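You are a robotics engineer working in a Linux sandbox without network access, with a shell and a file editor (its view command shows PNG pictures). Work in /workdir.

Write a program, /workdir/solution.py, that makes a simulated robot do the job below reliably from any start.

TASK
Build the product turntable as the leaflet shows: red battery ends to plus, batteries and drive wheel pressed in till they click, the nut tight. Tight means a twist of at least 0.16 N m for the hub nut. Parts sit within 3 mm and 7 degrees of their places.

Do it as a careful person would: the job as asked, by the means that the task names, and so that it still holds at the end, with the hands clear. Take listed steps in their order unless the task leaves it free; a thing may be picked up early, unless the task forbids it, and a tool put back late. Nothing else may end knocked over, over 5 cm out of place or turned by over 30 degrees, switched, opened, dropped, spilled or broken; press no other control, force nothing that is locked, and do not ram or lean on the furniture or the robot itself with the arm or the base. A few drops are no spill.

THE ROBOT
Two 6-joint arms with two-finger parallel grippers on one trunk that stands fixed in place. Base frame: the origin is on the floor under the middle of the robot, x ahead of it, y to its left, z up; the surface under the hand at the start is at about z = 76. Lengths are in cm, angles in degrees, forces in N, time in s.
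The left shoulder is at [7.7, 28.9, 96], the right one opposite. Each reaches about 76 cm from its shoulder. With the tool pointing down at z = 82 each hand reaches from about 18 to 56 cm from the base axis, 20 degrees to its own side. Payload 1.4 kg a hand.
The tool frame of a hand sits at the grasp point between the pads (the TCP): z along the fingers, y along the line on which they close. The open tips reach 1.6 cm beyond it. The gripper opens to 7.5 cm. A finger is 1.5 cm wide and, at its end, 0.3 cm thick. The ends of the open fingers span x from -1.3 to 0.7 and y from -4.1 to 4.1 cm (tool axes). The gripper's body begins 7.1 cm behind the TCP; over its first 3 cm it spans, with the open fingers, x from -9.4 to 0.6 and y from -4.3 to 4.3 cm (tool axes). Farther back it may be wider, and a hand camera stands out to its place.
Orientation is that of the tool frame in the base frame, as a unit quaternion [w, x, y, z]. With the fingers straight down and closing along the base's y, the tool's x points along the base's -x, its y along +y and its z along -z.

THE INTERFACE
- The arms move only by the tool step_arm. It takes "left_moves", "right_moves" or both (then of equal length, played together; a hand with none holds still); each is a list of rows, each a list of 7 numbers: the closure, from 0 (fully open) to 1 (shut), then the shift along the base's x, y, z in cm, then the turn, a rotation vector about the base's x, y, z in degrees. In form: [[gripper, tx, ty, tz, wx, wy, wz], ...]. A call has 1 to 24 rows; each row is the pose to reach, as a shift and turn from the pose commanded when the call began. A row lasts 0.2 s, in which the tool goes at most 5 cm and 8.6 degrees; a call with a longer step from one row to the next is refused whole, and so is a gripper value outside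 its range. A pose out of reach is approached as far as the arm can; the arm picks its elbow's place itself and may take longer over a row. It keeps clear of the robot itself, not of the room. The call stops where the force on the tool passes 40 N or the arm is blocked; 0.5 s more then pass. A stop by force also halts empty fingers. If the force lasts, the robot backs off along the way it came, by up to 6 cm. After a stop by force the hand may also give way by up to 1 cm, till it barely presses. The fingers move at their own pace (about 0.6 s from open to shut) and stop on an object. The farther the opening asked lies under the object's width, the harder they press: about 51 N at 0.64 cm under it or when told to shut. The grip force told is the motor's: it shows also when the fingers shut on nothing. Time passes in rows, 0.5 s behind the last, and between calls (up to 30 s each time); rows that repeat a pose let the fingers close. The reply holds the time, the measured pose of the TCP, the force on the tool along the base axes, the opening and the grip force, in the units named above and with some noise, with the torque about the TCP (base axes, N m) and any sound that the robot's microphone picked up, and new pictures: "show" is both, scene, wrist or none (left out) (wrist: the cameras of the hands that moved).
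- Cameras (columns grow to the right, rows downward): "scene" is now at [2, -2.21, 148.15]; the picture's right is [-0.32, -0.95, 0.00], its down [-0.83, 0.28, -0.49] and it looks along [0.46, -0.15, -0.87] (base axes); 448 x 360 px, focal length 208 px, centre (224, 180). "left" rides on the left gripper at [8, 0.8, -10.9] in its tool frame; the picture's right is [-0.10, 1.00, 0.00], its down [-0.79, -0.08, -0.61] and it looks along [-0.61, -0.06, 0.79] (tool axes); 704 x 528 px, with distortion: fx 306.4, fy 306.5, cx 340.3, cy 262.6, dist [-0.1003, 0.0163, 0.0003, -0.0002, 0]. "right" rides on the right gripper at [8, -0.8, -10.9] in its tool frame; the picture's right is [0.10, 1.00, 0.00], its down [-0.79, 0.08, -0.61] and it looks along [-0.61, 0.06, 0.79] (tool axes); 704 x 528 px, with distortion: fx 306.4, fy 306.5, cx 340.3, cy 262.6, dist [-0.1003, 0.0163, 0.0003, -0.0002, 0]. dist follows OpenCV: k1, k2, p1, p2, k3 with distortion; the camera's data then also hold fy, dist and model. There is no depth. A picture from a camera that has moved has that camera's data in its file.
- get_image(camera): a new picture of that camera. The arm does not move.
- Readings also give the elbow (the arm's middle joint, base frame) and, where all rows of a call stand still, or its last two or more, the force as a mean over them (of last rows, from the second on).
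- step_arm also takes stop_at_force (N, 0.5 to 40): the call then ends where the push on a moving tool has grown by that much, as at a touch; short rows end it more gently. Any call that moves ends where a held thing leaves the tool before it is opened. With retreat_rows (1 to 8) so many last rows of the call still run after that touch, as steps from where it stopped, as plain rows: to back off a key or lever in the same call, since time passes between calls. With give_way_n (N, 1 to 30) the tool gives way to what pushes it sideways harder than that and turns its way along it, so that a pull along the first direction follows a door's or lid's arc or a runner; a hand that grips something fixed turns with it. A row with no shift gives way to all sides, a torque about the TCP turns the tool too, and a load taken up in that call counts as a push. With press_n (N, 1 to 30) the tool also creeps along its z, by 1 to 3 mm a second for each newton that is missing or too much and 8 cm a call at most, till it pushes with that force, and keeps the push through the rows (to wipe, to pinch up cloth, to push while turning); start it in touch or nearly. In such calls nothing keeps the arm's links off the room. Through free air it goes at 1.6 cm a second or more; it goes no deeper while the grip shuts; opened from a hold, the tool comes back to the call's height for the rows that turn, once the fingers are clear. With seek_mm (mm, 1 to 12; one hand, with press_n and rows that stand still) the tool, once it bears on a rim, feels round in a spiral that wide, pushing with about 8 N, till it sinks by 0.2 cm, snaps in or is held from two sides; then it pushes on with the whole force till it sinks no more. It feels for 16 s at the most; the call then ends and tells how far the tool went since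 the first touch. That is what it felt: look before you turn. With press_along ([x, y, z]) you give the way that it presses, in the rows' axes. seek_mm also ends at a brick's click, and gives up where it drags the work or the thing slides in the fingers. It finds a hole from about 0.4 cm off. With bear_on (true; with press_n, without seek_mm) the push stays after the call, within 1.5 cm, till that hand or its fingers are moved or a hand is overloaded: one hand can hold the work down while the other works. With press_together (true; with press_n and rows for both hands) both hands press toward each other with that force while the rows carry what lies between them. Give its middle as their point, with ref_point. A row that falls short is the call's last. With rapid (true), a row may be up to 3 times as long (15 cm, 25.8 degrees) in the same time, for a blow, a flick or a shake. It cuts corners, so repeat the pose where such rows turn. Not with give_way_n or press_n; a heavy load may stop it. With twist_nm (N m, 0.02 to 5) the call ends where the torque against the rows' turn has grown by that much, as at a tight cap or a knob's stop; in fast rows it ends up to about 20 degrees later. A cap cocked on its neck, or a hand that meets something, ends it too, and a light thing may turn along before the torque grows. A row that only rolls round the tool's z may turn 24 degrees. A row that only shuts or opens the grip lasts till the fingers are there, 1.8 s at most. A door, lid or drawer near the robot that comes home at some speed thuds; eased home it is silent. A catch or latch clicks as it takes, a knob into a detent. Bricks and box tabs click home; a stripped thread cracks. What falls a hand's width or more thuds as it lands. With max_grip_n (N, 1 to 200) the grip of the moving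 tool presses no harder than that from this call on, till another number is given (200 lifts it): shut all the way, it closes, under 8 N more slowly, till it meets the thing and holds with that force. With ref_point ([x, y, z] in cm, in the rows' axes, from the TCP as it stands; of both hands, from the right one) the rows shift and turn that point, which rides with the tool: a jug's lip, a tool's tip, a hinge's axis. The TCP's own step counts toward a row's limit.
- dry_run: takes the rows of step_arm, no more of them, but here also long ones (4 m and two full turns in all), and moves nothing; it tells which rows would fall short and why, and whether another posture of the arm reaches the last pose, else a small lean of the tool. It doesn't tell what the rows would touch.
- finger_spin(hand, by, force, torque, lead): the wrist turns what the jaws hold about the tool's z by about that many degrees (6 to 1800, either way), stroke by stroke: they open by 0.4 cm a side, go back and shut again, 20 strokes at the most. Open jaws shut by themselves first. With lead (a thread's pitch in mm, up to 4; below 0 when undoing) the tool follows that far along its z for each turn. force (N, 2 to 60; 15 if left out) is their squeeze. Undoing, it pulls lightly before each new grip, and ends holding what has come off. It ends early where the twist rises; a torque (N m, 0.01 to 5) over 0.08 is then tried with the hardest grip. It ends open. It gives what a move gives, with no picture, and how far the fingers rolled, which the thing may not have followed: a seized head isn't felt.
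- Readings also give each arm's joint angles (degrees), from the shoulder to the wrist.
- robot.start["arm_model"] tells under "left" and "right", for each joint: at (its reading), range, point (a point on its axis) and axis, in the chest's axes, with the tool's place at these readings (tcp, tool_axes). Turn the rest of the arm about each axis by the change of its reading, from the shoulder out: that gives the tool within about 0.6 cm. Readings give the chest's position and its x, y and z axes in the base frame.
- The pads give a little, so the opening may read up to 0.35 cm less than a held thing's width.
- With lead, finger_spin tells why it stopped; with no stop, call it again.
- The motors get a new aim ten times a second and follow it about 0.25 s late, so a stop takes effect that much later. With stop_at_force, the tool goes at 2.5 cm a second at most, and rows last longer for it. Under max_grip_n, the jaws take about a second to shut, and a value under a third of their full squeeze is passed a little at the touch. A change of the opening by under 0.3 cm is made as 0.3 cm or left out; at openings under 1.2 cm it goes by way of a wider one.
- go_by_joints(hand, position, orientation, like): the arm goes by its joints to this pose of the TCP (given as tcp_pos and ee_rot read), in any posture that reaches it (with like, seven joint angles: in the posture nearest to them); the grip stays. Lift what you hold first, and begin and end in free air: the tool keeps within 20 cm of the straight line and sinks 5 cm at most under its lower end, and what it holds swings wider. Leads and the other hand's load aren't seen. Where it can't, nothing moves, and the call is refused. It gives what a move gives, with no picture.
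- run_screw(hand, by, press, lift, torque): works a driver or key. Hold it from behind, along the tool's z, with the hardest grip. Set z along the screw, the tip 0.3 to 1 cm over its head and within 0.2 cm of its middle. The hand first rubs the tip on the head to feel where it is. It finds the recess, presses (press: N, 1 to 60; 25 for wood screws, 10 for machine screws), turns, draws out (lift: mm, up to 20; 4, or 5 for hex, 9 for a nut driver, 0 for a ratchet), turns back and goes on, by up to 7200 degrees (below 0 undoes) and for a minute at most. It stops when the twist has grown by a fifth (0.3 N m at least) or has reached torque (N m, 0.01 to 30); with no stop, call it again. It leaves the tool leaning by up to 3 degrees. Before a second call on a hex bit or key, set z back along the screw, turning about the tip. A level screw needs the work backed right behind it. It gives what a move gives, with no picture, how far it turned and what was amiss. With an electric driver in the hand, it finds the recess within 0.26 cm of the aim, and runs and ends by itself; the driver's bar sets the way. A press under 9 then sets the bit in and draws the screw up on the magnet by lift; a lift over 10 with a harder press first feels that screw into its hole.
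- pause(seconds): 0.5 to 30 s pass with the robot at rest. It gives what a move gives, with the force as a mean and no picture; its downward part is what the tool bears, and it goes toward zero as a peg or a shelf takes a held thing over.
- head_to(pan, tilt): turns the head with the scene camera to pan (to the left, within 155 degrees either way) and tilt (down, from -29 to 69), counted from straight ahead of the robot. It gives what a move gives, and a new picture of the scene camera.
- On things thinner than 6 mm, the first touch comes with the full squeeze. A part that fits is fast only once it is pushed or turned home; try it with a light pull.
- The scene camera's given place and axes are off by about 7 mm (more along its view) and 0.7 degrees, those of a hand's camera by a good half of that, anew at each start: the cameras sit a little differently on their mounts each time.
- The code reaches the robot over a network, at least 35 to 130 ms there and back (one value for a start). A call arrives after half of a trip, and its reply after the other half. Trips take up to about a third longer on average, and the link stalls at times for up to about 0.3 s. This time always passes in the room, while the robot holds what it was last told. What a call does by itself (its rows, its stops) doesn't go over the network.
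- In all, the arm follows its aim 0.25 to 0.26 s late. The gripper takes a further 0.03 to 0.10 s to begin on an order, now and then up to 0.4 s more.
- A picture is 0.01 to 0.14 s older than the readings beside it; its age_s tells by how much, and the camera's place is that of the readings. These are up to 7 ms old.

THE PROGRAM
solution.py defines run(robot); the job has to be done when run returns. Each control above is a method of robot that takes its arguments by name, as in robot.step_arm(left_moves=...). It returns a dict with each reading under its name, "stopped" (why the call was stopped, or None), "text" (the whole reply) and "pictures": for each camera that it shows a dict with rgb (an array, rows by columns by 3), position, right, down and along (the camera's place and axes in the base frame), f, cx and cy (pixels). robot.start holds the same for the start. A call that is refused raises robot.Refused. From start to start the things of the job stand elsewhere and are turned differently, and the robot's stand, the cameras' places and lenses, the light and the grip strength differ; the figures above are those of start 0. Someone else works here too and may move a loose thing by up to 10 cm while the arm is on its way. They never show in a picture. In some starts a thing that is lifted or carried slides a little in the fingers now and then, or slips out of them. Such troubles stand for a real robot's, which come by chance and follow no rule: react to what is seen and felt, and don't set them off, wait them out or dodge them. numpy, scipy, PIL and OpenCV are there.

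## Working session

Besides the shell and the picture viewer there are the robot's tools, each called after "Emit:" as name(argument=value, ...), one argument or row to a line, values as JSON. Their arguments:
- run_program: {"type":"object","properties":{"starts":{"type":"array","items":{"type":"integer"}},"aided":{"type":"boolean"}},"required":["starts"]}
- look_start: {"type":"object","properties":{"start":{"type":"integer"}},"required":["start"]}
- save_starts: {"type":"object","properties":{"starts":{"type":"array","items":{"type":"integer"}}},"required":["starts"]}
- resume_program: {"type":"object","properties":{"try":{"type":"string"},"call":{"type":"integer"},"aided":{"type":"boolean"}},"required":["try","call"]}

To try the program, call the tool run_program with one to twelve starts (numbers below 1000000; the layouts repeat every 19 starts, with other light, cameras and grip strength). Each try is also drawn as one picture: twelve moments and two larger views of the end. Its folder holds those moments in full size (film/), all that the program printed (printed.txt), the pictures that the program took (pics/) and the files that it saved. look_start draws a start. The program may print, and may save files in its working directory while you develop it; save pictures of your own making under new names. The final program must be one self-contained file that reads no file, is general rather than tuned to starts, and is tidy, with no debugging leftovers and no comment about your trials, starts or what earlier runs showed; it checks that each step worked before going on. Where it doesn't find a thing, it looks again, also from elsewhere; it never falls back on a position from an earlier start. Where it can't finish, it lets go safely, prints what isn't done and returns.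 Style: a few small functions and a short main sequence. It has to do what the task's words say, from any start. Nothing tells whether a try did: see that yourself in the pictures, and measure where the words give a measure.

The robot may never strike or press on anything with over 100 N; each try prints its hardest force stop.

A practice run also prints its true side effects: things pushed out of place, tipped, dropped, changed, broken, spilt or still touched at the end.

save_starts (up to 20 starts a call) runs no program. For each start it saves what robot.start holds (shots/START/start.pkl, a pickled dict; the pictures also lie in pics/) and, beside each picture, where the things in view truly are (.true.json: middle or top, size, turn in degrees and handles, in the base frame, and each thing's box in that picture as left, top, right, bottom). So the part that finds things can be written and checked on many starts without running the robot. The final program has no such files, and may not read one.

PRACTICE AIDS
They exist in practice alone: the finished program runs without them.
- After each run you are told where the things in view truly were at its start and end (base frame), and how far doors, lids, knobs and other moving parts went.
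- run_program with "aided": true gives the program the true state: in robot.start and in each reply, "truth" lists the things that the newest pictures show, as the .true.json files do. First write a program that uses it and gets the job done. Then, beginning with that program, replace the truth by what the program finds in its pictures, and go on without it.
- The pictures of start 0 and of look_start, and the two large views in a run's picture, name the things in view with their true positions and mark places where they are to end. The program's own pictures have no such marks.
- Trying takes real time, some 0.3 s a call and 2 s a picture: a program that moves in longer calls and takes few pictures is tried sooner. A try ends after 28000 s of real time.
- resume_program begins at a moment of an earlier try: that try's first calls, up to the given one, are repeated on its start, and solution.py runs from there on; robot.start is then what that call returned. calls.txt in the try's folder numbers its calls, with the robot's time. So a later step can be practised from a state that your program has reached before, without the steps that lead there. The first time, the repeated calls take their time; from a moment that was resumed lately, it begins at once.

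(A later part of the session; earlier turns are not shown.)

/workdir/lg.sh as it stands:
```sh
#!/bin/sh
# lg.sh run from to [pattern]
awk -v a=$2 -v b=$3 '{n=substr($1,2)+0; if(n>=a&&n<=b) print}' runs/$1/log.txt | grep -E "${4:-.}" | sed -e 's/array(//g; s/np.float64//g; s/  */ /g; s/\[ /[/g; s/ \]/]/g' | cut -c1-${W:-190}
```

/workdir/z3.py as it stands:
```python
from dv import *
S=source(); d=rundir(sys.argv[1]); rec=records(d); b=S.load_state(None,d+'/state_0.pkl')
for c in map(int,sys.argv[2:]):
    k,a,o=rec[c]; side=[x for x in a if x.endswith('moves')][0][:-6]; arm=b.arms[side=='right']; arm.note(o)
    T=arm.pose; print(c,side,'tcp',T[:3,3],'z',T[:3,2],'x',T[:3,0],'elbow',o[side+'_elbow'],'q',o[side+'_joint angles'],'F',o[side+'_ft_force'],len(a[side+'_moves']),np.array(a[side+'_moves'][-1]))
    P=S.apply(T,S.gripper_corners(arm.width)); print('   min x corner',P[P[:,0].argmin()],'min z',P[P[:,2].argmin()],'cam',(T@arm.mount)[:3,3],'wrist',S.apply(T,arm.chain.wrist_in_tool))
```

Emit:
run_program(
  starts=[152,153,154,155,156,157,158,159,160,161,162,163],
  aided=true,
)

```text
start 152: the program ran to its end; ended at 1117 s after 688 calls; force stops 0; side effects: none; picture: runs/048_start152/film.png
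truly, at the start (base frame, cm): turntable base middle [41.5, -11.7, 80.7], turned -91.0 degrees; roller middle [29.9, 8.8, 77.8], turned -118.0 degrees; roller middle [36.4, 0.4, 78.4], turned -101.0 degrees; roller middle [43.0, 1.8, 78.5], turned 127.0 degrees; motor middle [44.8, 13.9, 78.4], turned -25.0 degrees; platter middle [37.9, -41.4, 78.2], turned 21.0 degrees; plinth middle [54.5, -5.6, 78.9], turned 80.0 degrees; battery middle [55.4, -23.7, 77.5], turned 148.0 degrees; battery middle [55.0, -13.6, 77.5], turned 97.0 degrees; drive wheel middle [40.2, 10.5, 77.3], turned 69.0 degrees; hub nut middle [51.3, 13.8, 77.5], turned -80.0 degrees; birch work board middle [43.4, -14.0, 76.4], turned -91.0 degrees; ribbed parts board middle [42.6, 3.3, 77.2], turned -91.0 degrees; demonstration ear block middle [56.5, 38.4, 78.1], turned -90.0 degrees
truly, at the end (base frame, cm): turntable base middle [41.4, -11.6, 80.7], turned -97.0 degrees; motor middle [40.8, -17.6, 79.2], turned -175.0 degrees; platter middle [41.4, -11.6, 81.7], turned 19.0 degrees; plinth middle [41.4, -11.6, 83.8], turned -60.0 degrees; hub nut middle [41.4, -11.6, 84.1], turned 43.0 degrees; demonstration ear block middle [56.5, 38.4, 78.1], turned -90.0 degrees; birch work board middle [43.4, -14.0, 76.4], turned -91.0 degrees; table tripod middle [60.1, -67.8, 94.2], turned -90.0 degrees; mobile phone middle [55.3, -75.5, 108.4], turned -112.0 degrees; pocket camera middle [60.0, -70.1, 109.4], turned -112.0 degrees
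truly, parts that move: camera swivel arm turns from -90 (shut) to 90 (open) degrees: -0 at the start, -0 to -0 on the way, -0 at the end; right mouse button slides from 0 (shut) to 1 (open) mm: -0 at the start, -0 to -0 on the way, -0 at the end; mouse wheel turns from 0 (shut) to 360 (open) degrees: -0 at the start, -0 to -0 on the way, -0 at the end
Trying again: the left arm didn't finish a move: stopped in row 4 (left hand): the held thing left the tool; the commanded pose is now the measured one.
The hub nut twists back with 0.30 N m more than it did running free, after 6.1 turns.
The turntable is built.

start 153: the program ran to its end; ended at 974 s after 626 calls; force stops 0; side effects: none; picture: runs/048_start153/film.png
truly, at the start (base frame, cm): turntable base middle [30.7, -9.4, 80.7], turned 77.0 degrees; roller middle [54.2, -14.7, 76.9], turned -163.0 degrees; roller middle [35.2, 12.4, 77.8], turned 112.0 degrees; roller middle [36.7, 6.1, 78.4], turned 87.0 degrees; motor middle [47.7, 15.0, 78.4], turned 77.0 degrees; platter middle [34.3, -30.7, 78.2], turned -179.0 degrees; plinth middle [51.4, -21.6, 78.9], turned 88.0 degrees; battery middle [34.0, 18.8, 77.3], turned 107.0 degrees; battery middle [41.7, 5.0, 78.3], turned -70.0 degrees; drive wheel middle [39.9, 15.1, 77.3], turned 142.0 degrees; hub nut middle [47.6, -2.0, 77.5], turned 108.0 degrees; ribbed parts board middle [36.2, 7.1, 77.2], turned -90.0 degrees; birch work board middle [37.2, -10.2, 76.4], turned -90.0 degrees; turntable leaflet middle [70.4, 4.5, 89.3], turned -78.0 degrees; demonstration ear block middle [51.5, 43.4, 78.1], turned -90.0 degrees
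truly, at the end (base frame, cm): turntable base middle [30.6, -9.3, 80.7], turned 76.0 degrees; roller middle [29.1, -15.2, 80.2], turned 76.0 degrees; roller middle [26.2, -5.4, 80.2], turned 138.0 degrees; motor middle [32.1, -3.6, 79.2], turned -167.0 degrees; platter middle [30.6, -9.3, 81.7], turned -98.0 degrees; plinth middle [30.7, -9.4, 83.8], turned -168.0 degrees; battery middle [27.7, -9.8, 78.8], turned 75.0 degrees; battery middle [33.0, -11.2, 78.7], turned 76.0 degrees; drive wheel middle [32.1, -3.6, 80.5], turned 119.0 degrees; hub nut middle [30.6, -9.3, 84.1], turned 79.0 degrees; demonstration ear block middle [51.5, 43.4, 78.1], turned -90.0 degrees; table tripod middle [55.1, -62.8, 94.2], turned -90.0 degrees; mobile phone middle [50.3, -70.5, 108.4], turned -112.0 degrees; pocket camera middle [55.0, -65.1, 109.4], turned -112.0 degrees; camera swivel arm middle [55.6, -63.5, 114.3], turned to -0.0 degrees (shut -90.0, open 90.0); camera head middle [55.3, -64.6, 114.6], turned to -0.0 degrees (shut -45.0, open 45.0)
truly, parts that move: camera swivel arm turns from -90 (shut) to 90 (open) degrees: -0 at the start, -0 to -0 on the way, -0 at the end; right mouse button slides from 0 (shut) to 1 (open) mm: -0 at the start, -0 to -0 on the way, -0 at the end; camera head turns from -45 (shut) to 45 (open) degrees: -0 at the start, -0 to -0 on the way, -0 at the end; mouse wheel turns from 0 (shut) to 360 (open) degrees: -0 at the start, -0 to -0 on the way, -0 at the end; left mouse button slides from 0 (shut) to 1 (open) mm: -0 at the start, -0 to -0 on the way, -0 at the end
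The hub nut twists back with 0.30 N m more than it did running free, after 6.0 turns.
The turntable is built.

start 154: the program ran to its end; ended at 1017 s after 632 calls; force stops 0; side effects: none; picture: runs/048_start154/film.png
truly, at the start (base frame, cm): turntable base middle [40.5, -4.4, 80.7], turned -90.0 degrees; roller middle [46.6, 17.3, 77.8], turned 163.0 degrees; roller middle [39.1, 7.6, 78.6], turned -1.0 degrees; roller middle [37.6, 11.2, 78.4], turned -88.0 degrees; motor middle [28.4, -4.0, 78.4], turned 11.0 degrees; platter middle [38.0, -29.4, 78.2], turned 12.0 degrees; plinth middle [58.7, -17.7, 78.6], turned 13.0 degrees; battery middle [51.6, 12.0, 78.3], turned 162.0 degrees; battery middle [56.0, -0.6, 77.5], turned -51.0 degrees; drive wheel middle [41.2, 18.7, 77.3], turned -90.0 degrees; hub nut middle [27.1, 8.4, 77.1], turned -14.0 degrees; ribbed parts board middle [41.7, 10.6, 77.2], turned -90.0 degrees; birch work board middle [42.5, -6.7, 76.4], turned -90.0 degrees
truly, at the end (base frame, cm): turntable base middle [40.5, -4.2, 80.7], turned -96.0 degrees; motor middle [39.9, -10.2, 79.2], turned -65.0 degrees; platter middle [40.5, -4.3, 81.7], turned -13.0 degrees; plinth middle [40.5, -4.3, 83.8], turned 24.0 degrees; hub nut middle [40.5, -4.2, 84.1], turned 126.0 degrees; table tripod middle [60.1, -57.8, 94.2], turned -90.0 degrees; mobile phone middle [55.3, -65.5, 108.4], turned -112.0 degrees; demonstration ear block middle [56.5, 48.4, 78.1], turned -90.0 degrees; ribbed parts board middle [41.7, 10.6, 77.2], turned -90.0 degrees
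truly, parts that move: camera swivel arm turns from -90 (shut) to 90 (open) degrees: -0 at the start, -0 to -0 on the way, -0 at the end; right mouse button slides from 0 (shut) to 1 (open) mm: -0 at the start, -0 to -0 on the way, -0 at the end; ear plug case lid turns from 0 (shut) to 170 (open) degrees: 26 at the start, 26 to 26 on the way, 26 at the end
The hub nut twists back with 0.41 N m more than it did running free, after 6.1 turns.
The turntable is built.

start 155: the program ran to its end; ended at 1207 s after 787 calls; force stops 0; side effects: none; picture: runs/048_start155/film.png
truly, at the start (base frame, cm): turntable base middle [41.8, -16.1, 80.7], turned -169.0 degrees; roller middle [59.0, -13.9, 77.8], turned -65.0 degrees; roller middle [50.7, 9.1, 77.7], turned 172.0 degrees; roller middle [42.3, -6.7, 77.8], turned -2.0 degrees; motor middle [29.7, -2.0, 77.2], turned 86.0 degrees; platter middle [43.1, -41.1, 78.2], turned -112.0 degrees; plinth middle [61.8, -27.4, 78.9], turned 143.0 degrees; battery middle [59.9, -6.0, 77.5], turned 150.0 degrees; battery middle [38.9, 13.1, 77.5], turned -168.0 degrees; drive wheel middle [46.0, 11.3, 77.3], turned -90.0 degrees; hub nut middle [58.2, 11.4, 77.5], turned 1.0 degrees; birch work board middle [47.5, -14.0, 76.4], turned -90.0 degrees; ribbed parts board middle [46.5, 3.2, 77.2], turned -90.0 degrees; demonstration ear block middle [61.5, 38.4, 78.1], turned -90.0 degrees
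truly, at the end (base frame, cm): turntable base middle [41.8, -16.0, 80.7], turned -172.0 degrees; motor middle [35.9, -16.8, 79.2], turned -117.0 degrees; platter middle [41.8, -16.0, 81.7], turned -71.0 degrees; plinth middle [41.9, -16.1, 83.8], turned 131.0 degrees; hub nut middle [41.8, -16.0, 84.1], turned 70.0 degrees; demonstration ear block middle [61.5, 38.4, 78.1], turned -90.0 degrees
truly, parts that move: right mouse button slides from 0 (shut) to 1 (open) mm: -0 at the start, -0 to -0 on the way, -0 at the end
The hub nut twists back with 0.33 N m more than it did running free, after 6.1 turns.
The turntable is built.

start 156: the program ran to its end; ended at 1494 s after 847 calls; force stops 0; side effects: none; picture: runs/048_start156/film.png
truly, at the start (base frame, cm): turntable base middle [50.6, 1.5, 80.7], turned -91.0 degrees; roller middle [39.2, 23.1, 77.8], turned 163.0 degrees; roller middle [45.4, 16.6, 78.4], turned -94.0 degrees; roller middle [52.7, 10.8, 77.7], turned 144.0 degrees; motor middle [34.9, 1.8, 77.2], turned -92.0 degrees; platter middle [50.4, -24.4, 78.2], turned -173.0 degrees; plinth middle [68.4, -1.9, 78.7], turned -75.0 degrees; battery middle [57.3, 22.1, 77.5], turned -160.0 degrees; drive wheel middle [47.9, 24.3, 77.3], turned -177.0 degrees; hub nut middle [62.6, 27.1, 77.5], turned -121.0 degrees; birch work board middle [52.5, -0.7, 76.4], turned -91.0 degrees; ribbed parts board middle [51.7, 16.5, 77.2], turned -91.0 degrees
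truly, at the end (base frame, cm): turntable base middle [50.7, 1.6, 80.7], turned -94.0 degrees; motor middle [50.3, -4.3, 79.2], turned 176.0 degrees; platter middle [50.7, 1.6, 81.7], turned 170.0 degrees; plinth middle [50.7, 1.6, 83.8], turned -80.0 degrees; mobile phone middle [65.3, -60.4, 108.4], turned -112.0 degrees; ribbed parts board middle [51.7, 16.5, 77.2], turned -91.0 degrees; table tripod middle [70.1, -52.7, 94.2], turned -90.0 degrees
truly, parts that move: right mouse button slides from 0 (shut) to 1 (open) mm: -0 at the start, -0 to -0 on the way, -0 at the end; mouse wheel turns from 0 (shut) to 360 (open) degrees: -0 at the start, -0 to -0 on the way, -0 at the end; camera swivel arm turns from -90 (shut) to 90 (open) degrees: -0 at the start, -0 to -0 on the way, -0 at the end; left mouse button slides from 0 (shut) to 1 (open) mm: -0 at the start, -0 to -0 on the way, -0 at the end
Trying again: the battery isn't where it was.
The hub nut twists back with 0.32 N m more than it did running free, after 6.1 turns.
The turntable is built.

start 157: the program ran to its end; ended at 1246 s after 797 calls; force stops 0; side effects: none; picture: runs/048_start157/film.png
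truly, at the start (base frame, cm): turntable base middle [36.2, -13.2, 80.7], turned -90.0 degrees; roller middle [21.5, 3.9, 76.9], turned 38.0 degrees; roller middle [40.5, -0.8, 78.5], turned 4.0 degrees; roller middle [36.9, 7.4, 77.7], turned 170.0 degrees; motor middle [23.9, -12.9, 78.4], turned 27.0 degrees; platter middle [36.6, -41.7, 78.2], turned 170.0 degrees; plinth middle [51.7, -25.6, 78.9], turned 46.0 degrees; battery middle [50.2, 5.0, 77.5], turned -54.0 degrees; battery middle [48.5, -11.6, 77.5], turned -75.0 degrees; drive wheel middle [36.7, 9.9, 77.3], turned -90.0 degrees; hub nut middle [50.9, 11.6, 77.5], turned 123.0 degrees; ribbed parts board middle [37.2, 1.8, 77.2], turned -90.0 degrees; birch work board middle [38.2, -15.4, 76.4], turned -90.0 degrees
truly, at the end (base frame, cm): turntable base middle [36.2, -13.3, 80.7], turned -94.0 degrees; motor middle [35.8, -19.2, 79.2], turned -136.0 degrees; platter middle [36.2, -13.3, 81.7], turned -137.0 degrees; plinth middle [36.0, -13.3, 83.8], turned 73.0 degrees; hub nut middle [36.2, -13.3, 84.1], turned 90.0 degrees; demonstration ear block middle [51.5, 38.4, 78.1], turned -90.0 degrees; table tripod middle [55.1, -67.8, 94.2], turned -90.0 degrees; birch work board middle [38.1, -15.4, 76.4], turned -90.0 degrees; pocket camera middle [55.0, -70.1, 109.4], turned -112.0 degrees; mobile phone middle [50.3, -75.5, 108.4], turned -112.0 degrees; camera swivel arm middle [55.6, -68.5, 114.3], turned to -0.0 degrees (shut -90.0, open 90.0); camera head middle [55.3, -69.6, 114.6], turned to -0.0 degrees (shut -45.0, open 45.0); camera cable middle [66.4, -63.1, 89.2]
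truly, parts that move: camera head turns from -45 (shut) to 45 (open) degrees: -0 at the start, -0 to -0 on the way, -0 at the end; right mouse button slides from 0 (shut) to 1 (open) mm: -0 at the start, -0 to -0 on the way, -0 at the end; camera swivel arm turns from -90 (shut) to 90 (open) degrees: -0 at the start, -0 to -0 on the way, -0 at the end; mouse wheel turns from 0 (shut) to 360 (open) degrees: -0 at the start, -0 to -0 on the way, -0 at the end; laptop power button slides from 0 (shut) to 1 (open) mm: -0 at the start, -0 to -0 on the way, -0 at the end; slash key slides from 0 (shut) to 1 (open) mm: -0 at the start, -0 to -0 on the way, -0 at the end; enter key slides from 0 (shut) to 1 (open) mm: -0 at the start, -0 to -0 on the way, -0 at the end; left mouse button slides from 0 (shut) to 1 (open) mm: -0 at the start, -0 to -0 on the way, -0 at the end
Trying again: the roller is held askew.
The hub nut twists back with 0.33 N m more than it did running free, after 6.1 turns.
The turntable is built.

start 158: the program ran to its end; ended at 1084 s after 666 calls; force stops 0; side effects: none; picture: runs/048_start158/film.png
truly, at the start (base frame, cm): turntable base middle [45.4, -1.7, 80.7], turned -85.0 degrees; roller middle [45.7, 11.0, 78.5], turned 68.0 degrees; roller middle [49.3, 13.1, 78.6], turned -113.0 degrees; motor middle [59.1, 18.4, 78.4], turned -172.0 degrees; platter middle [43.4, -26.8, 78.2], turned 97.0 degrees; plinth middle [60.5, -13.7, 78.9], turned 132.0 degrees; battery middle [34.6, -7.3, 77.5], turned 88.0 degrees; battery middle [47.3, -12.9, 77.5], turned -3.0 degrees; drive wheel middle [43.9, 21.4, 77.3], turned -85.0 degrees; hub nut middle [58.2, 24.8, 77.5], turned -24.0 degrees; birch work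 board middle [47.5, -3.8, 76.4], turned -85.0 degrees; ribbed parts board middle [45.1, 13.3, 77.2], turned -85.0 degrees; demonstration ear block middle [61.5, 48.4, 78.1], turned -90.0 degrees
truly, at the end (base frame, cm): turntable base middle [45.1, -1.6, 80.7], turned -94.0 degrees; motor middle [44.7, -7.6, 79.2], turned 139.0 degrees; platter middle [45.1, -1.6, 81.7], turned 114.0 degrees; plinth middle [45.0, -1.7, 83.8], turned 13.0 degrees; hub nut middle [45.1, -1.6, 84.1], turned -70.0 degrees; demonstration ear block middle [61.5, 48.4, 78.1], turned -90.0 degrees; mobile phone middle [60.3, -65.5, 108.4], turned -112.0 degrees; table tripod middle [65.1, -57.8, 94.2], turned -90.0 degrees; ribbed parts board middle [45.1, 13.4, 77.2], turned -85.0 degrees; pocket camera middle [65.0, -60.1, 109.4], turned -112.0 degrees
truly, parts that move: camera swivel arm turns from -90 (shut) to 90 (open) degrees: -0 at the start, -0 to -0 on the way, -0 at the end; right mouse button slides from 0 (shut) to 1 (open) mm: -0 at the start, -0 to -0 on the way, -0 at the end; mouse wheel turns from 0 (shut) to 360 (open) degrees: -0 at the start, -0 to -0 on the way, -0 at the end; left mouse button slides from 0 (shut) to 1 (open) mm: -0 at the start, -0 to -0 on the way, -0 at the end; ear plug case lid turns from 0 (shut) to 170 (open) degrees: 26 at the start, 26 to 26 on the way, 26 at the end
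The hub nut twists back with 0.36 N m more than it did running free, after 6.1 turns.
The turntable is built.

start 159: the program ran to its end; ended at 1059 s after 736 calls; force stops 0; side effects: none; picture: runs/048_start159/film.png
truly, at the start (base frame, cm): turntable base middle [35.5, -11.8, 80.7], turned -90.0 degrees; roller middle [23.3, -1.0, 77.8], turned 17.0 degrees; roller middle [30.1, 11.6, 77.8], turned -156.0 degrees; roller middle [40.7, 4.3, 78.6], turned 40.0 degrees; motor middle [50.8, 11.6, 78.4], turned -14.0 degrees; platter middle [47.1, -36.0, 78.2], turned 169.0 degrees; plinth middle [47.5, -21.8, 78.9], turned -90.0 degrees; battery middle [50.8, -12.8, 77.5], turned -64.0 degrees; battery middle [44.5, 0.5, 78.3], turned 13.0 degrees; drive wheel middle [36.0, 11.3, 77.3], turned -90.0 degrees; hub nut middle [23.8, -9.7, 77.5], turned -16.0 degrees; birch work board middle [37.5, -14.0, 76.4], turned -90.0 degrees; ribbed parts board middle [36.5, 3.2, 77.2], turned -90.0 degrees
truly, at the end (base frame, cm): turntable base middle [35.5, -11.8, 80.7], turned -92.0 degrees; roller middle [30.1, -14.4, 80.2], turned 27.0 degrees; roller middle [40.8, -14.7, 80.2], turned 150.0 degrees; roller middle [35.6, -5.7, 80.2], turned 88.0 degrees; motor middle [35.3, -17.7, 79.2], turned -60.0 degrees; platter middle [35.5, -11.8, 81.7], turned -82.0 degrees; plinth middle [35.5, -11.7, 83.8], turned -130.0 degrees; battery middle [38.2, -10.6, 78.8], turned -92.0 degrees; battery middle [32.8, -10.5, 78.7], turned -92.0 degrees; drive wheel middle [35.3, -17.7, 80.5], turned 21.0 degrees; hub nut middle [35.5, -11.8, 84.1], turned -109.0 degrees; demonstration ear block middle [51.5, 38.4, 78.1], turned -90.0 degrees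; table tripod middle [55.1, -67.8, 94.2], turned -90.0 degrees; birch work board middle [37.5, -14.0, 76.4], turned -90.0 degrees; pocket camera middle [55.0, -70.1, 109.4], turned -112.0 degrees; mobile phone middle [50.3, -75.5, 108.4], turned -112.0 degrees
truly, parts that move: camera swivel arm turns from -90 (shut) to 90 (open) degrees: -0 at the start, -0 to -0 on the way, -0 at the end; right mouse button slides from 0 (shut) to 1 (open) mm: -0 at the start, -0 to -0 on the way, -0 at the end; camera head turns from -45 (shut) to 45 (open) degrees: -0 at the start, -0 to -0 on the way, -0 at the end; mouse wheel turns from 0 (shut) to 360 (open) degrees: -0 at the start, -0 to -0 on the way, -0 at the end; left mouse button slides from 0 (shut) to 1 (open) mm: -0 at the start, -0 to -0 on the way, -0 at the end
Trying again: the right arm didn't finish a move: out of reach.
The hub nut twists back with 0.23 N m more than it did running free, after 6.0 turns.
The turntable is built.

start 160: the program ran to its end; ended at 1219 s after 760 calls; force stops 0; side effects: none; picture: runs/048_start160/film.png
truly, at the start (base frame, cm): turntable base middle [45.4, -7.4, 80.7], turned -90.0 degrees; roller middle [56.2, -12.8, 77.8], turned -75.0 degrees; roller middle [41.1, 15.5, 77.8], turned 1.0 degrees; roller middle [47.0, 10.2, 78.4], turned -83.0 degrees; motor middle [41.7, 17.8, 78.4], turned -94.0 degrees; platter middle [38.8, -30.9, 78.2], turned 22.0 degrees; plinth middle [31.1, -12.5, 78.6], turned 98.0 degrees; battery middle [62.4, -5.8, 77.4], turned -168.0 degrees; battery middle [53.2, 0.1, 77.5], turned 16.0 degrees; drive wheel middle [50.0, 16.4, 77.3], turned 172.0 degrees; hub nut middle [61.6, 8.1, 77.5], turned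 -37.0 degrees; birch work board middle [47.3, -9.7, 76.4], turned -90.0 degrees; ribbed parts board middle [46.5, 7.6, 77.2], turned -90.0 degrees
truly, at the end (base frame, cm): turntable base middle [45.3, -7.4, 80.7], turned -91.0 degrees; motor middle [45.2, -13.3, 79.2], turned 29.0 degrees; platter middle [45.4, -7.4, 81.7], turned 160.0 degrees; plinth middle [45.3, -7.5, 83.8], turned -144.0 degrees; hub nut middle [45.3, -7.4, 84.1], turned -73.0 degrees; demonstration ear block middle [61.5, 43.4, 78.1], turned -90.0 degrees; table tripod middle [65.1, -62.8, 94.2], turned -90.0 degrees; mobile phone middle [60.3, -70.5, 108.4], turned -112.0 degrees; pocket camera middle [65.0, -65.1, 109.4], turned -112.0 degrees
truly, parts that move: right mouse button slides from 0 (shut) to 1 (open) mm: -0 at the start, -0 to -0 on the way, -0 at the end; left mouse button slides from 0 (shut) to 1 (open) mm: -0 at the start, -0 to -0 on the way, -0 at the end; ear plug case lid turns from 0 (shut) to 170 (open) degrees: 26 at the start, 26 to 26 on the way, 26 at the end; camera swivel arm turns from -90 (shut) to 90 (open) degrees: -0 at the start, -0 to -0 on the way, -0 at the end; camera head turns from -45 (shut) to 45 (open) degrees: -0 at the start, -0 to -0 on the way, -0 at the end; mouse wheel turns from 0 (shut) to 360 (open) degrees: -0 at the start, -0 to -0 on the way, -0 at the end
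Trying again: the right arm doesn't get to its aim.
Trying again: the fingers don't get round the battery.
The hub nut twists back with 0.28 N m more than it did running free, after 6.0 turns.
The turntable is built.

start 161: the program ran to its end; ended at 1176 s after 684 calls; force stops 0; side effects: none; picture: runs/048_start161/film.png
truly, at the start (base frame, cm): turntable base middle [36.4, -0.7, 80.7], turned -174.0 degrees; roller middle [28.5, 21.1, 77.8], turned -59.0 degrees; roller middle [39.7, 17.1, 78.4], turned -130.0 degrees; roller middle [42.4, 12.6, 78.5], turned -117.0 degrees; motor middle [52.6, 24.8, 78.4], turned -92.0 degrees; platter middle [44.3, -25.0, 78.2], turned 15.0 degrees; plinth middle [57.9, -5.5, 78.9], turned -129.0 degrees; battery middle [56.1, 17.1, 77.5], turned -49.0 degrees; battery middle [34.2, 8.3, 77.5], turned 6.0 degrees; drive wheel middle [42.8, 22.6, 77.3], turned -175.0 degrees; hub nut middle [55.8, 7.3, 77.5], turned -120.0 degrees; birch work board middle [44.4, -2.2, 76.4], turned -84.0 degrees; ribbed parts board middle [41.7, 14.8, 77.2], turned -84.0 degrees; demonstration ear block middle [56.5, 53.4, 78.1], turned -90.0 degrees
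truly, at the end (base frame, cm): turntable base middle [36.4, -1.0, 80.7], turned 179.0 degrees; motor middle [30.4, -0.9, 79.2], turned 113.0 degrees; platter middle [36.3, -1.0, 81.7], turned 18.0 degrees; plinth middle [36.3, -1.0, 83.8], turned 93.0 degrees; hub nut middle [36.4, -1.0, 84.1], turned -157.0 degrees; mobile phone middle [55.3, -60.4, 108.4], turned -112.0 degrees; table tripod middle [60.1, -52.7, 94.2], turned -90.0 degrees; pocket camera middle [60.0, -55.1, 109.4], turned -112.0 degrees; demonstration ear block middle [56.5, 53.4, 78.1], turned -90.0 degrees; camera swivel arm middle [60.6, -53.5, 114.3], turned to -0.0 degrees (shut -90.0, open 90.0); camera head middle [60.3, -54.5, 114.6], turned to -0.0 degrees (shut -45.0, open 45.0); ribbed parts board middle [41.6, 14.7, 77.2], turned -85.0 degrees
truly, parts that move: camera swivel arm turns from -90 (shut) to 90 (open) degrees: -0 at the start, -0 to -0 on the way, -0 at the end; right mouse button slides from 0 (shut) to 1 (open) mm: -0 at the start, -0 to -0 on the way, -0 at the end; left mouse button slides from 0 (shut) to 1 (open) mm: -0 at the start, -0 to -0 on the way, -0 at the end; mouse wheel turns from 0 (shut) to 360 (open) degrees: -0 at the start, -0 to -0 on the way, -0 at the end; camera head turns from -45 (shut) to 45 (open) degrees: -0 at the start, -0 to -0 on the way, -0 at the end
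Trying again: the left arm didn't finish a move: stopped in row 2 (left hand): the held thing left the tool; the commanded pose is now the measured one.
The hub nut twists back with 0.37 N m more than it did running free, after 6.1 turns.
The turntable is built.

start 162: the program ran to its end; ended at 1856 s after 1181 calls; force stops 0; side effects: none; picture: runs/048_start162/film.png
truly, at the start (base frame, cm): turntable base middle [51.8, 2.8, 80.7], turned -86.0 degrees; roller middle [68.7, 18.1, 76.9], turned 80.0 degrees; roller middle [51.3, 13.2, 77.7], turned -17.0 degrees; roller middle [55.6, 24.4, 77.8], turned -50.0 degrees; motor middle [46.3, 31.5, 77.2], turned 2.0 degrees; platter middle [46.5, -23.6, 78.2], turned -43.0 degrees; plinth middle [66.7, -9.6, 78.9], turned -8.0 degrees; battery middle [38.5, 2.2, 77.3], turned 19.0 degrees; battery middle [66.6, 4.0, 77.5], turned 31.0 degrees; drive wheel middle [50.8, 25.9, 77.3], turned -86.0 degrees; hub nut middle [37.9, 9.3, 76.9], turned 70.0 degrees; ribbed parts board middle [51.9, 17.8, 77.2], turned -86.0 degrees; birch work board middle [54.0, 0.7, 76.4], turned -86.0 degrees
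truly, at the end (base frame, cm): turntable base middle [51.3, 3.4, 80.7], turned -85.0 degrees; motor middle [51.8, -2.5, 79.2], turned 76.0 degrees; platter middle [51.3, 3.4, 81.7], turned 96.0 degrees; plinth middle [51.3, 3.4, 83.8], turned -69.0 degrees; hub nut middle [51.3, 3.4, 84.1], turned -118.0 degrees; ribbed parts board middle [51.9, 17.8, 77.2], turned -86.0 degrees; mobile phone middle [65.3, -60.5, 108.4], turned -112.0 degrees
truly, parts that move: right mouse button slides from 0 (shut) to 1 (open) mm: -0 at the start, -0 to -0 on the way, -0 at the end; mouse wheel turns from 0 (shut) to 360 (open) degrees: -0 at the start, -0 to -0 on the way, -0 at the end; ear plug case lid turns from 0 (shut) to 170 (open) degrees: 26 at the start, 26 to 26 on the way, 26 at the end; camera swivel arm turns from -90 (shut) to 90 (open) degrees: -0 at the start, -0 to -0 on the way, -0 at the end; camera head turns from -45 (shut) to 45 (open) degrees: -0 at the start, -0 to -0 on the way, -0 at the end; left mouse button slides from 0 (shut) to 1 (open) mm: -0 at the start, -0 to -0 on the way, -0 at the end
Trying again: the battery is held askew.
Trying again: the battery isn't held as it should be.
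The hub nut twists back with 0.29 N m more than it did running free, after 6.0 turns.
The turntable is built.

start 163: the program ran to its end; ended at 1200 s after 722 calls; force stops 0; side effects: none; picture: runs/048_start163/film.png
truly, at the start (base frame, cm): turntable base middle [35.3, 2.2, 80.7], turned -91.0 degrees; roller middle [23.1, 7.4, 77.8], turned -165.0 degrees; roller middle [31.0, 16.9, 78.6], turned -160.0 degrees; roller middle [30.5, 24.8, 77.8], turned -22.0 degrees; motor middle [20.0, 27.3, 77.2], turned -93.0 degrees; platter middle [41.4, -21.0, 78.2], turned 0.0 degrees; plinth middle [53.4, 7.0, 78.7], turned -50.0 degrees; battery middle [42.2, 27.4, 77.5], turned 134.0 degrees; battery middle [49.1, 23.0, 77.5], turned 173.0 degrees; drive wheel middle [36.2, 25.3, 77.3], turned -91.0 degrees; hub nut middle [53.1, 17.7, 76.9], turned 71.0 degrees; birch work board middle [37.3, -0.1, 76.4], turned -91.0 degrees; ribbed parts board middle [36.6, 17.2, 77.2], turned -91.0 degrees; demonstration ear block middle [51.5, 53.4, 78.1], turned -90.0 degrees; turntable leaflet middle [68.9, 8.1, 89.3], turned -93.0 degrees
truly, at the end (base frame, cm): turntable base middle [35.5, 2.5, 80.7], turned -99.0 degrees; motor middle [34.6, -3.5, 79.2], turned -103.0 degrees; platter middle [35.5, 2.5, 81.7], turned -76.0 degrees; plinth middle [35.6, 2.5, 83.8], turned 70.0 degrees; table tripod middle [55.1, -52.8, 94.2], turned -90.0 degrees; mobile phone middle [50.3, -60.5, 108.4], turned -112.0 degrees; demonstration ear block middle [51.5, 53.4, 78.1], turned -90.0 degrees; pocket camera middle [55.0, -55.1, 109.4], turned -112.0 degrees; camera swivel arm middle [55.6, -53.5, 114.3], turned to -0.0 degrees (shut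 -90.0, open 90.0); camera head middle [55.3, -54.6, 114.6], turned to -0.0 degrees (shut -45.0, open 45.0); ribbed parts board middle [36.6, 17.2, 77.2], turned -91.0 degrees; camera cable middle [66.4, -48.1, 89.2]
truly, parts that move: camera swivel arm turns from -90 (shut) to 90 (open) degrees: -0 at the start, -0 to -0 on the way, -0 at the end; right mouse button slides from 0 (shut) to 1 (open) mm: -0 at the start, -0 to -0 on the way, -0 at the end; mouse wheel turns from 0 (shut) to 360 (open) degrees: -0 at the start, -0 to -0 on the way, -0 at the end; camera head turns from -45 (shut) to 45 (open) degrees: -0 at the start, -0 to -0 on the way, -0 at the end
The hub nut twists back with 0.49 N m more than it did running free, after 6.1 turns.
The turntable is built.
```

```bash
cd /workdir; python3 end.py '048_*' | sed 's/ @[0-9]*//g'; W=200 ./lg.sh 048_start160 29 110 | grep -v -E "readings|sink|hold|base"
```

```text
048_start152 n=688 | batt 1.0 y0 | batt 0.7 y0 | moto 1.4 t0 | driv 0.8 t0 | roll 0.6 y0 | roll 1.4 y0 | roll 0.6 y-0 | plat 0.0 t0 | hub  0.2 t0 | plin 0.2 t0 
048_start153 n=626 | batt 0.5 y-1 | batt 1.1 y0 | moto 1.2 t0 | driv 1.2 t0 | roll 1.4 y0 | roll 0.8 y0 | roll 1.2 y-0 | plat 0.0 t0 | hub  0.2 t0 | plin 1.4 t0 
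048_start154 n=632 | batt 0.6 y1 | batt 1.0 y0 | moto 0.6 t0 | driv 0.6 t0 | roll 0.4 y0 | roll 0.8 y0 | roll 0.8 y-0 | plat 1.0 t0 | hub  0.2 t0 | plin 1.0 t0 
048_start155 n=787 | batt 0.6 y-1 | batt 0.6 y0 | moto 0.4 t0 | driv 0.4 t0 | roll 0.6 y0 | roll 0.5 y0 | roll 0.6 y-0 | plat 0.0 t0 | hub  0.2 t0 | plin 1.4 t0 
048_start156 n=847 | batt 0.5 y0 | batt 0.7 y0 | moto 0.7 t0 | driv 0.7 t0 | roll 0.9 y0 | roll 1.5 y0 | roll 0.8 y1 | plat 0.0 t0 | hub  0.2 t0 | plin 0.2 t0 
048_start157 n=797 | batt 1.1 y0 | batt 0.5 y0 | moto 0.7 t0 | driv 0.2 t0 | roll 0.7 y0 | roll 0.1 y0 | roll 0.7 y-0 | plat 0.0 t0 | hub  0.2 t0 | plin 2.0 t0 
048_start158 n=666 | batt 0.5 y0 | batt 1.0 y0 | moto 0.4 t0 | driv 0.4 t0 | roll 0.5 y0 | roll 1.2 y0 | roll 1.0 y-0 | plat 0.0 t0 | hub  0.2 t0 | plin 1.4 t0 
048_start159 n=736 | batt 1.2 y0 | batt 0.6 y0 | moto 0.8 t0 | driv 0.8 t0 | roll 1.5 y0 | roll 1.4 y0 | roll 0.4 y1 | plat 0.0 t0 | hub  0.2 t0 | plin 1.0 t0 
048_start160 n=760 | batt 0.5 y-1 | batt 0.5 y-1 | moto 0.8 t0 | driv 1.0 t0 | roll 0.7 y0 | roll 1.0 y-1 | roll 1.0 y-0 | plat 1.0 t0 | hub  0.2 t0 | plin 1.0 t0 
048_start161 n=684 | batt 0.8 y1 | batt 0.7 y1 | moto 0.2 t0 | driv 0.2 t0 | roll 1.5 y-1 | roll 0.8 y0 | roll 0.7 y-0 | plat 1.0 t0 | hub  0.2 t0 | plin 1.0 t0 
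048_start162 n=1181 | batt 1.1 y1 | batt 0.7 y0 | moto 0.6 t0 | driv 0.6 t0 | roll 0.4 y0 | roll 0.8 y0 | roll 1.3 y-0 | plat 0.0 t0 | hub  0.2 t0 | plin 0.2 t0 
048_start163 n=722 | batt 0.9 y-1 | batt 1.0 y0 | moto 1.0 t0 | driv 1.0 t0 | roll 0.8 y0 | roll 0.7 y0 | roll 1.0 y-0 | plat 0.0 t0 | hub  0.2 t0 | plin 1.0 t0 
[32] inspect battery [([53.31, 0.16, 77.16]), [0.97, 0.25, -0.]), 0.6)]
[34] inspect battery [([53.09, 0.23, 77.32]), [0.97, 0.25, -0.02]), 0.58)]
[34] fused [52.96 0.06 77.52] [0.97 0.26 -0.02] 0.62 [([53.2, 0.1, 77.5], 16.0, 0)]
[34] plan battery to 53 right grip 53 take 1.3 end 0.9 total 12.3 direct 14.1 [36.59 -18.05 77.5] [-0.5 0.87 0.]
[36] see_part 0.56 [-0.13 -0. 0.29] 0.1
[37] settled 1 [0.05 -0.07 0.11]
[38] see_part 0.61 [-0.22 -0.31 0.02] 0.4
[41] settled 3 [-0.06 0.07 -0.2]
[45] settled 3 [-0.09 0. -0.31]
[45] at part [0.18 0.03 0.27 0.11 0.29 -0.07] [5.5 4. -0.7]
[46] width 1.27 1.4
[61] inspect battery [([36.53, -18.04, 77.41]), [-0.51, 0.86, 0.03]), 0.91), ([36.99, -18.76, 77.3]), [-0.51, 0.86, 0.]), (0.33))]
[63] inspect battery [([36.5 , -17.83, 77.33]), [-0.51, 0.86, 0.]), 0.91)]
[63] fused [36.48 -17.98 77.48] [-0.52 0.85 0.04] 0.89 [([37.4, -17.8, 77.5], 121.0, 0)]
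[63] plan battery to 0 right grip 17 take 0.3 end 3.9 total 4.1 direct 4.1 [47.32 -6.49 78.68] [-0.02 -1. 0.]
[65] see_part 0.89 [-0.04 -0.14 0.07] 1.1
[67] settled 2 [-0.2 -0.06 -0.16]
[68] see_part 0.88 [0.01 -0.01 0.05] 0.2
[69] settled 1 [-0.07 0.03 -0.03]
[71] settled 1 [0.03 -0.04 0.03]
[71] at part [-0.05 0.01 -0.02 -0.24 -0.02 -0.06] [2.6 1.9 -1.4]
[72] width 1.26 1.4
[80] miss [-0.13 -0.3 -0.26] [0.27 -0.18 0.4] [([-1.4, 2.4, 3.3]), 11)]
[86] PRINT Trying again: the right arm doesn't get to its aim.
[101] inspect battery [([36.51, -18.2 , 77.36]), [-0.53, 0.85, 0.03]), 0.91), ([36.9 , -18.78, 77.26]), [-0.52, 0.86, -0.02]), (0.37))]
[103] inspect battery [([36.45, -17.8 , 77.32]), [-0.53, 0.85, 0.01]), 0.97)]
[103] fused [36.37 -18.02 77.63] [-0.54 0.84 0.03] 0.84 [([37.3, -17.8, 77.5], 122.0, 0)]
[103] plan battery to 0 right grip 15 take 0.9 end 6.0 total 6.9 direct 6.9 [47.27 -6.25 78.73] [-0.01 -1. -0.]
[105] see_part 0.9 [0.02 -0.04 -0.05] 0.8
[107] settled 2 [-0.18 -0.1 -0.16]
[108] see_part 0.89 [0. 0.06 0.05] 0.2
[109] settled 1 [0.03 -0. -0.09]
```

```bash
cd /workdir && W=200 ./lg.sh 048_start160 72 135 | grep -v -E "readings|inspect|base"; python3 z3.py 048_start160 81 82 83 84 85 86 | grep tcp | cut -c1-300; echo; grep -B12 -A3 "out of reach" runs/048_start159/log.txt | cut -c1-420 | grep -v -E "readings|inspect"
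```

```text
[72] width 1.26 1.4
[74] hold 0.74 [-0.05 -0. -0.01 -0. -0.32 0.] [-0.24 -0. 1.68]
[77] hold 0.97 [0. 0. 0.01 0.31 -0.16 -0.] [-0.23 0. 1.67]
[80] hold 0.99 [0. 0. -0. 0. -0.02 0.] [-0.23 0.01 1.68]
[80] miss [-0.13 -0.3 -0.26] [0.27 -0.18 0.4] [([-1.4, 2.4, 3.3]), 11)]
[86] PRINT Trying again: the right arm doesn't get to its aim.
[89] sink 1.0 [-0.12 -0.02 0.84] [0.1 -0.4 -0.4]
[90] sink 0.5 [-0.21 -0.01 0.15] [-3. -1.4 0.6]
[91] sink 0.0 [-0.13 -0.04 0.03] [1.6 1.9 3.]
[92] sink -0.5 [-0.13 -0. -0.03] [-2.3 -1.6 6.1]
[93] sink -1.0 [-0.11 -0.03 -0.09] [0.5 0.3 12.2]
[103] fused [36.37 -18.02 77.63] [-0.54 0.84 0.03] 0.84 [([37.3, -17.8, 77.5], 122.0, 0)]
[103] plan battery to 0 right grip 15 take 0.9 end 6.0 total 6.9 direct 6.9 [47.27 -6.25 78.73] [-0.01 -1. -0.]
[105] see_part 0.9 [0.02 -0.04 -0.05] 0.8
[107] settled 2 [-0.18 -0.1 -0.16]
[108] see_part 0.89 [0. 0.06 0.05] 0.2
[109] settled 1 [0.03 -0. -0.09]
[112] settled 2 [-0.11 -0.05 -0.06]
[112] at part [0.03 -0.12 0.05 -0.03 0.18 0.12] [-1.1 0. 0.4]
[113] width 1.26 1.4
[115] hold 0.64 [-0.01 -0.01 -0.02 0.27 -0.4 0.] [0.06 -0.01 1.5]
[118] hold 0.91 [0. 0. 0.01 0.35 0.04 0.] [0.07 -0. 1.5]
[121] hold 0.89 [-0.01 0.01 -0.01 0.15 0.28 0.] [0.06 0.01 1.52]
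[121] miss [0.2 -0.39 -0.81] [0.87 -1.04 -0.09] [([-1.1, 2.3, 2.7]), 8)]
[124] settled 3 [-0.08 -0.05 0.12]
[125] hold 0.91 [-0.01 0.01 -0.01 0.02 -0.07 0.] [0.05 0.01 1.52]
[125] miss [-0.16 -0.02 0.21] [-0.02 0.04 0.15] [([-1.5, 2.7, 3.8]), 8)]
[127] settled 2 [-0.02 0.07 -0.19]
[128] sink 1.25 [-0.22 -0.07 0.94] [6.7 3.9 0.5]
[129] sink 0.75 [0.04 -0.1 0.7] [2.9 1.6 0.3]
[130] sink 0.25 [0.11 -0.02 0.66] [7.6 4.3 2.1]
[131] sink -0.25 [0.04 -0.05 0.5] [2.2 1.2 3.5]
[132] sink -0.75 [0.04 -0.09 0.42] [-6.8 -4.1 4.]
[133] hold 0.9 [-0.01 -0. -0.01 0.03 0.2 0.] [0.06 0.01 1.52]
[133] peck 0 battery aim [-0.01 0.01] at [0.07 -0.03 0.53] chance 0.92 err [-0.02 0. -0.01] ray [-0.69 -0.18 -0.7] [([-1.2, 2.6, 2.3]), 8)]
[134] >> step_arm None heard: snap
[134] press 8 [-2.8 -1.2 9.] [-0.03 0.04 -0.02] [-0.12 0.02 0.29 0.06 0.1 -0.24] snap
81 right tcp [47.52 -6.91 82.17] z [-0.18  0.17 -0.97] x [-0.05 -0.99 -0.16] elbow [28.7, -16.72, 106.29] q [30.5, 67.0, 0.0, 36.7, 77.5, 78.8, -58.0] F [-5.7, -3.1, 0.2] 1 [ 1.    0.02 -0.28  0.03 -0.16  0.45 -0.6 ]
82 right tcp [47.8  -6.83 82.11] z [-0.17  0.17 -0.97] x [-0.05 -0.98 -0.17] elbow [28.83, -16.6, 106.1] q [30.4, 67.6, 0.0, 35.6, 77.7, 78.7, -58.0] F [1.0, 0.4, 1.0] 1 [ 1.    0.14  0.14 -0.03  0.37 -0.31  0.  ]
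83 right tcp [47.89 -6.82 82.68] z [-0.16  0.17 -0.97] x [-0.05 -0.98 -0.17] elbow [28.81, -16.69, 106.09] q [30.4, 67.5, 0.0, 34.4, 78.6, 78.8, -58.0] F [7.1, 4.0, 0.3] 2 [ 1.   -0.05 -0.07  0.69  0.03 -0.2   0.17]
84 right tcp [47.38 -7.1  81.61] z [-0.19  0.16 -0.97] x [-0.05 -0.99 -0.15] elbow [28.8, -16.6, 105.92] q [30.3, 67.9, 0.0, 36.3, 78.0, 78.8, -58.0] F [0.4, 1.4, 0.7] 1 [ 1.   -0.07 -0.   -0.63 -0.    0.26  0.  ]
85 right tcp [48.14 -6.72 82.55] z [-0.15  0.18 -0.97] x [-0.05 -0.98 -0.17] elbow [28.81, -16.69, 106.2] q [30.3, 67.3, 0.0, 35.0, 77.6, 78.8, -58.0] F [7.1, 4.9, 0.3] 3 [ 1.    0.57  0.36  1.33  1.21 -1.71 -0.01]
86 right tcp [47.26 -7.19 81.45] z [-0.19  0.16 -0.97] x [-0.06 -0.99 -0.15] elbow [28.81, -16.7, 105.98] q [30.3, 67.6, 0.0, 37.2, 77.5, 78.7, -58.0] F [4.5, 2.0, 1.6] 3 [ 1.   -0.96 -0.59 -1.57 -1.9   2.73  0.07]

[327] sink -0.85 [ 0.06  0.06 -0.12] [0.8 0.8 7.2]
[328] sink -1.35 [ 0.09  0.01 -0.16] [1.8 0.9 9.7]
[329] hold 0.74 [ 0.01 -0.    0.    0.12 -0.69 -0.  ] [-0.05  0.01  1.98]
[329] peck 0 platter aim [-0.02 -0.01] at [-0.03  0.09 -0.16] chance 0.98 err [ 0.01 -0.04  0.07] ray [-0.35  0.4  -0.85] [(array([0. , 0. , 4.9]), 1)]
[333] base 0.55 [-0.01 -0.07  0.1  -0.04  0.49 -1.59]
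[333] confirm 0.86 [-0.02  0.02 -0.05] [ 0.08 -0.13 -0.  ] [(array([0. , 0. , 4.9]), 0)]
[333] STATE 8 call 333 cpu 108 wall 887
[338] fused [ 23.23 -10.5   77.71] [-0.03 -0.03  1.  ] 0.75 [([23.8, -9.7, 77.5], -16.0, 0)]
[338] plan hub nut to 0 right grip 9 take 1.1 end 0.9 total 1.9 direct 1.9 [ 34.76 -13.05  84.97] [ 0. -0.  1.]
[339] >> step_arm None right hand out of reach, approached as far as the arm can: row 10 (row 10: the arm would meet the robot's body; short by 0.6 cm and 0.0 degrees)
[339] PRINT Trying again: the right arm didn't finish a move: out of reach.
[346] base 0.81 [-0.06  0.3  -0.18  0.22  0.28 -0.16]
```

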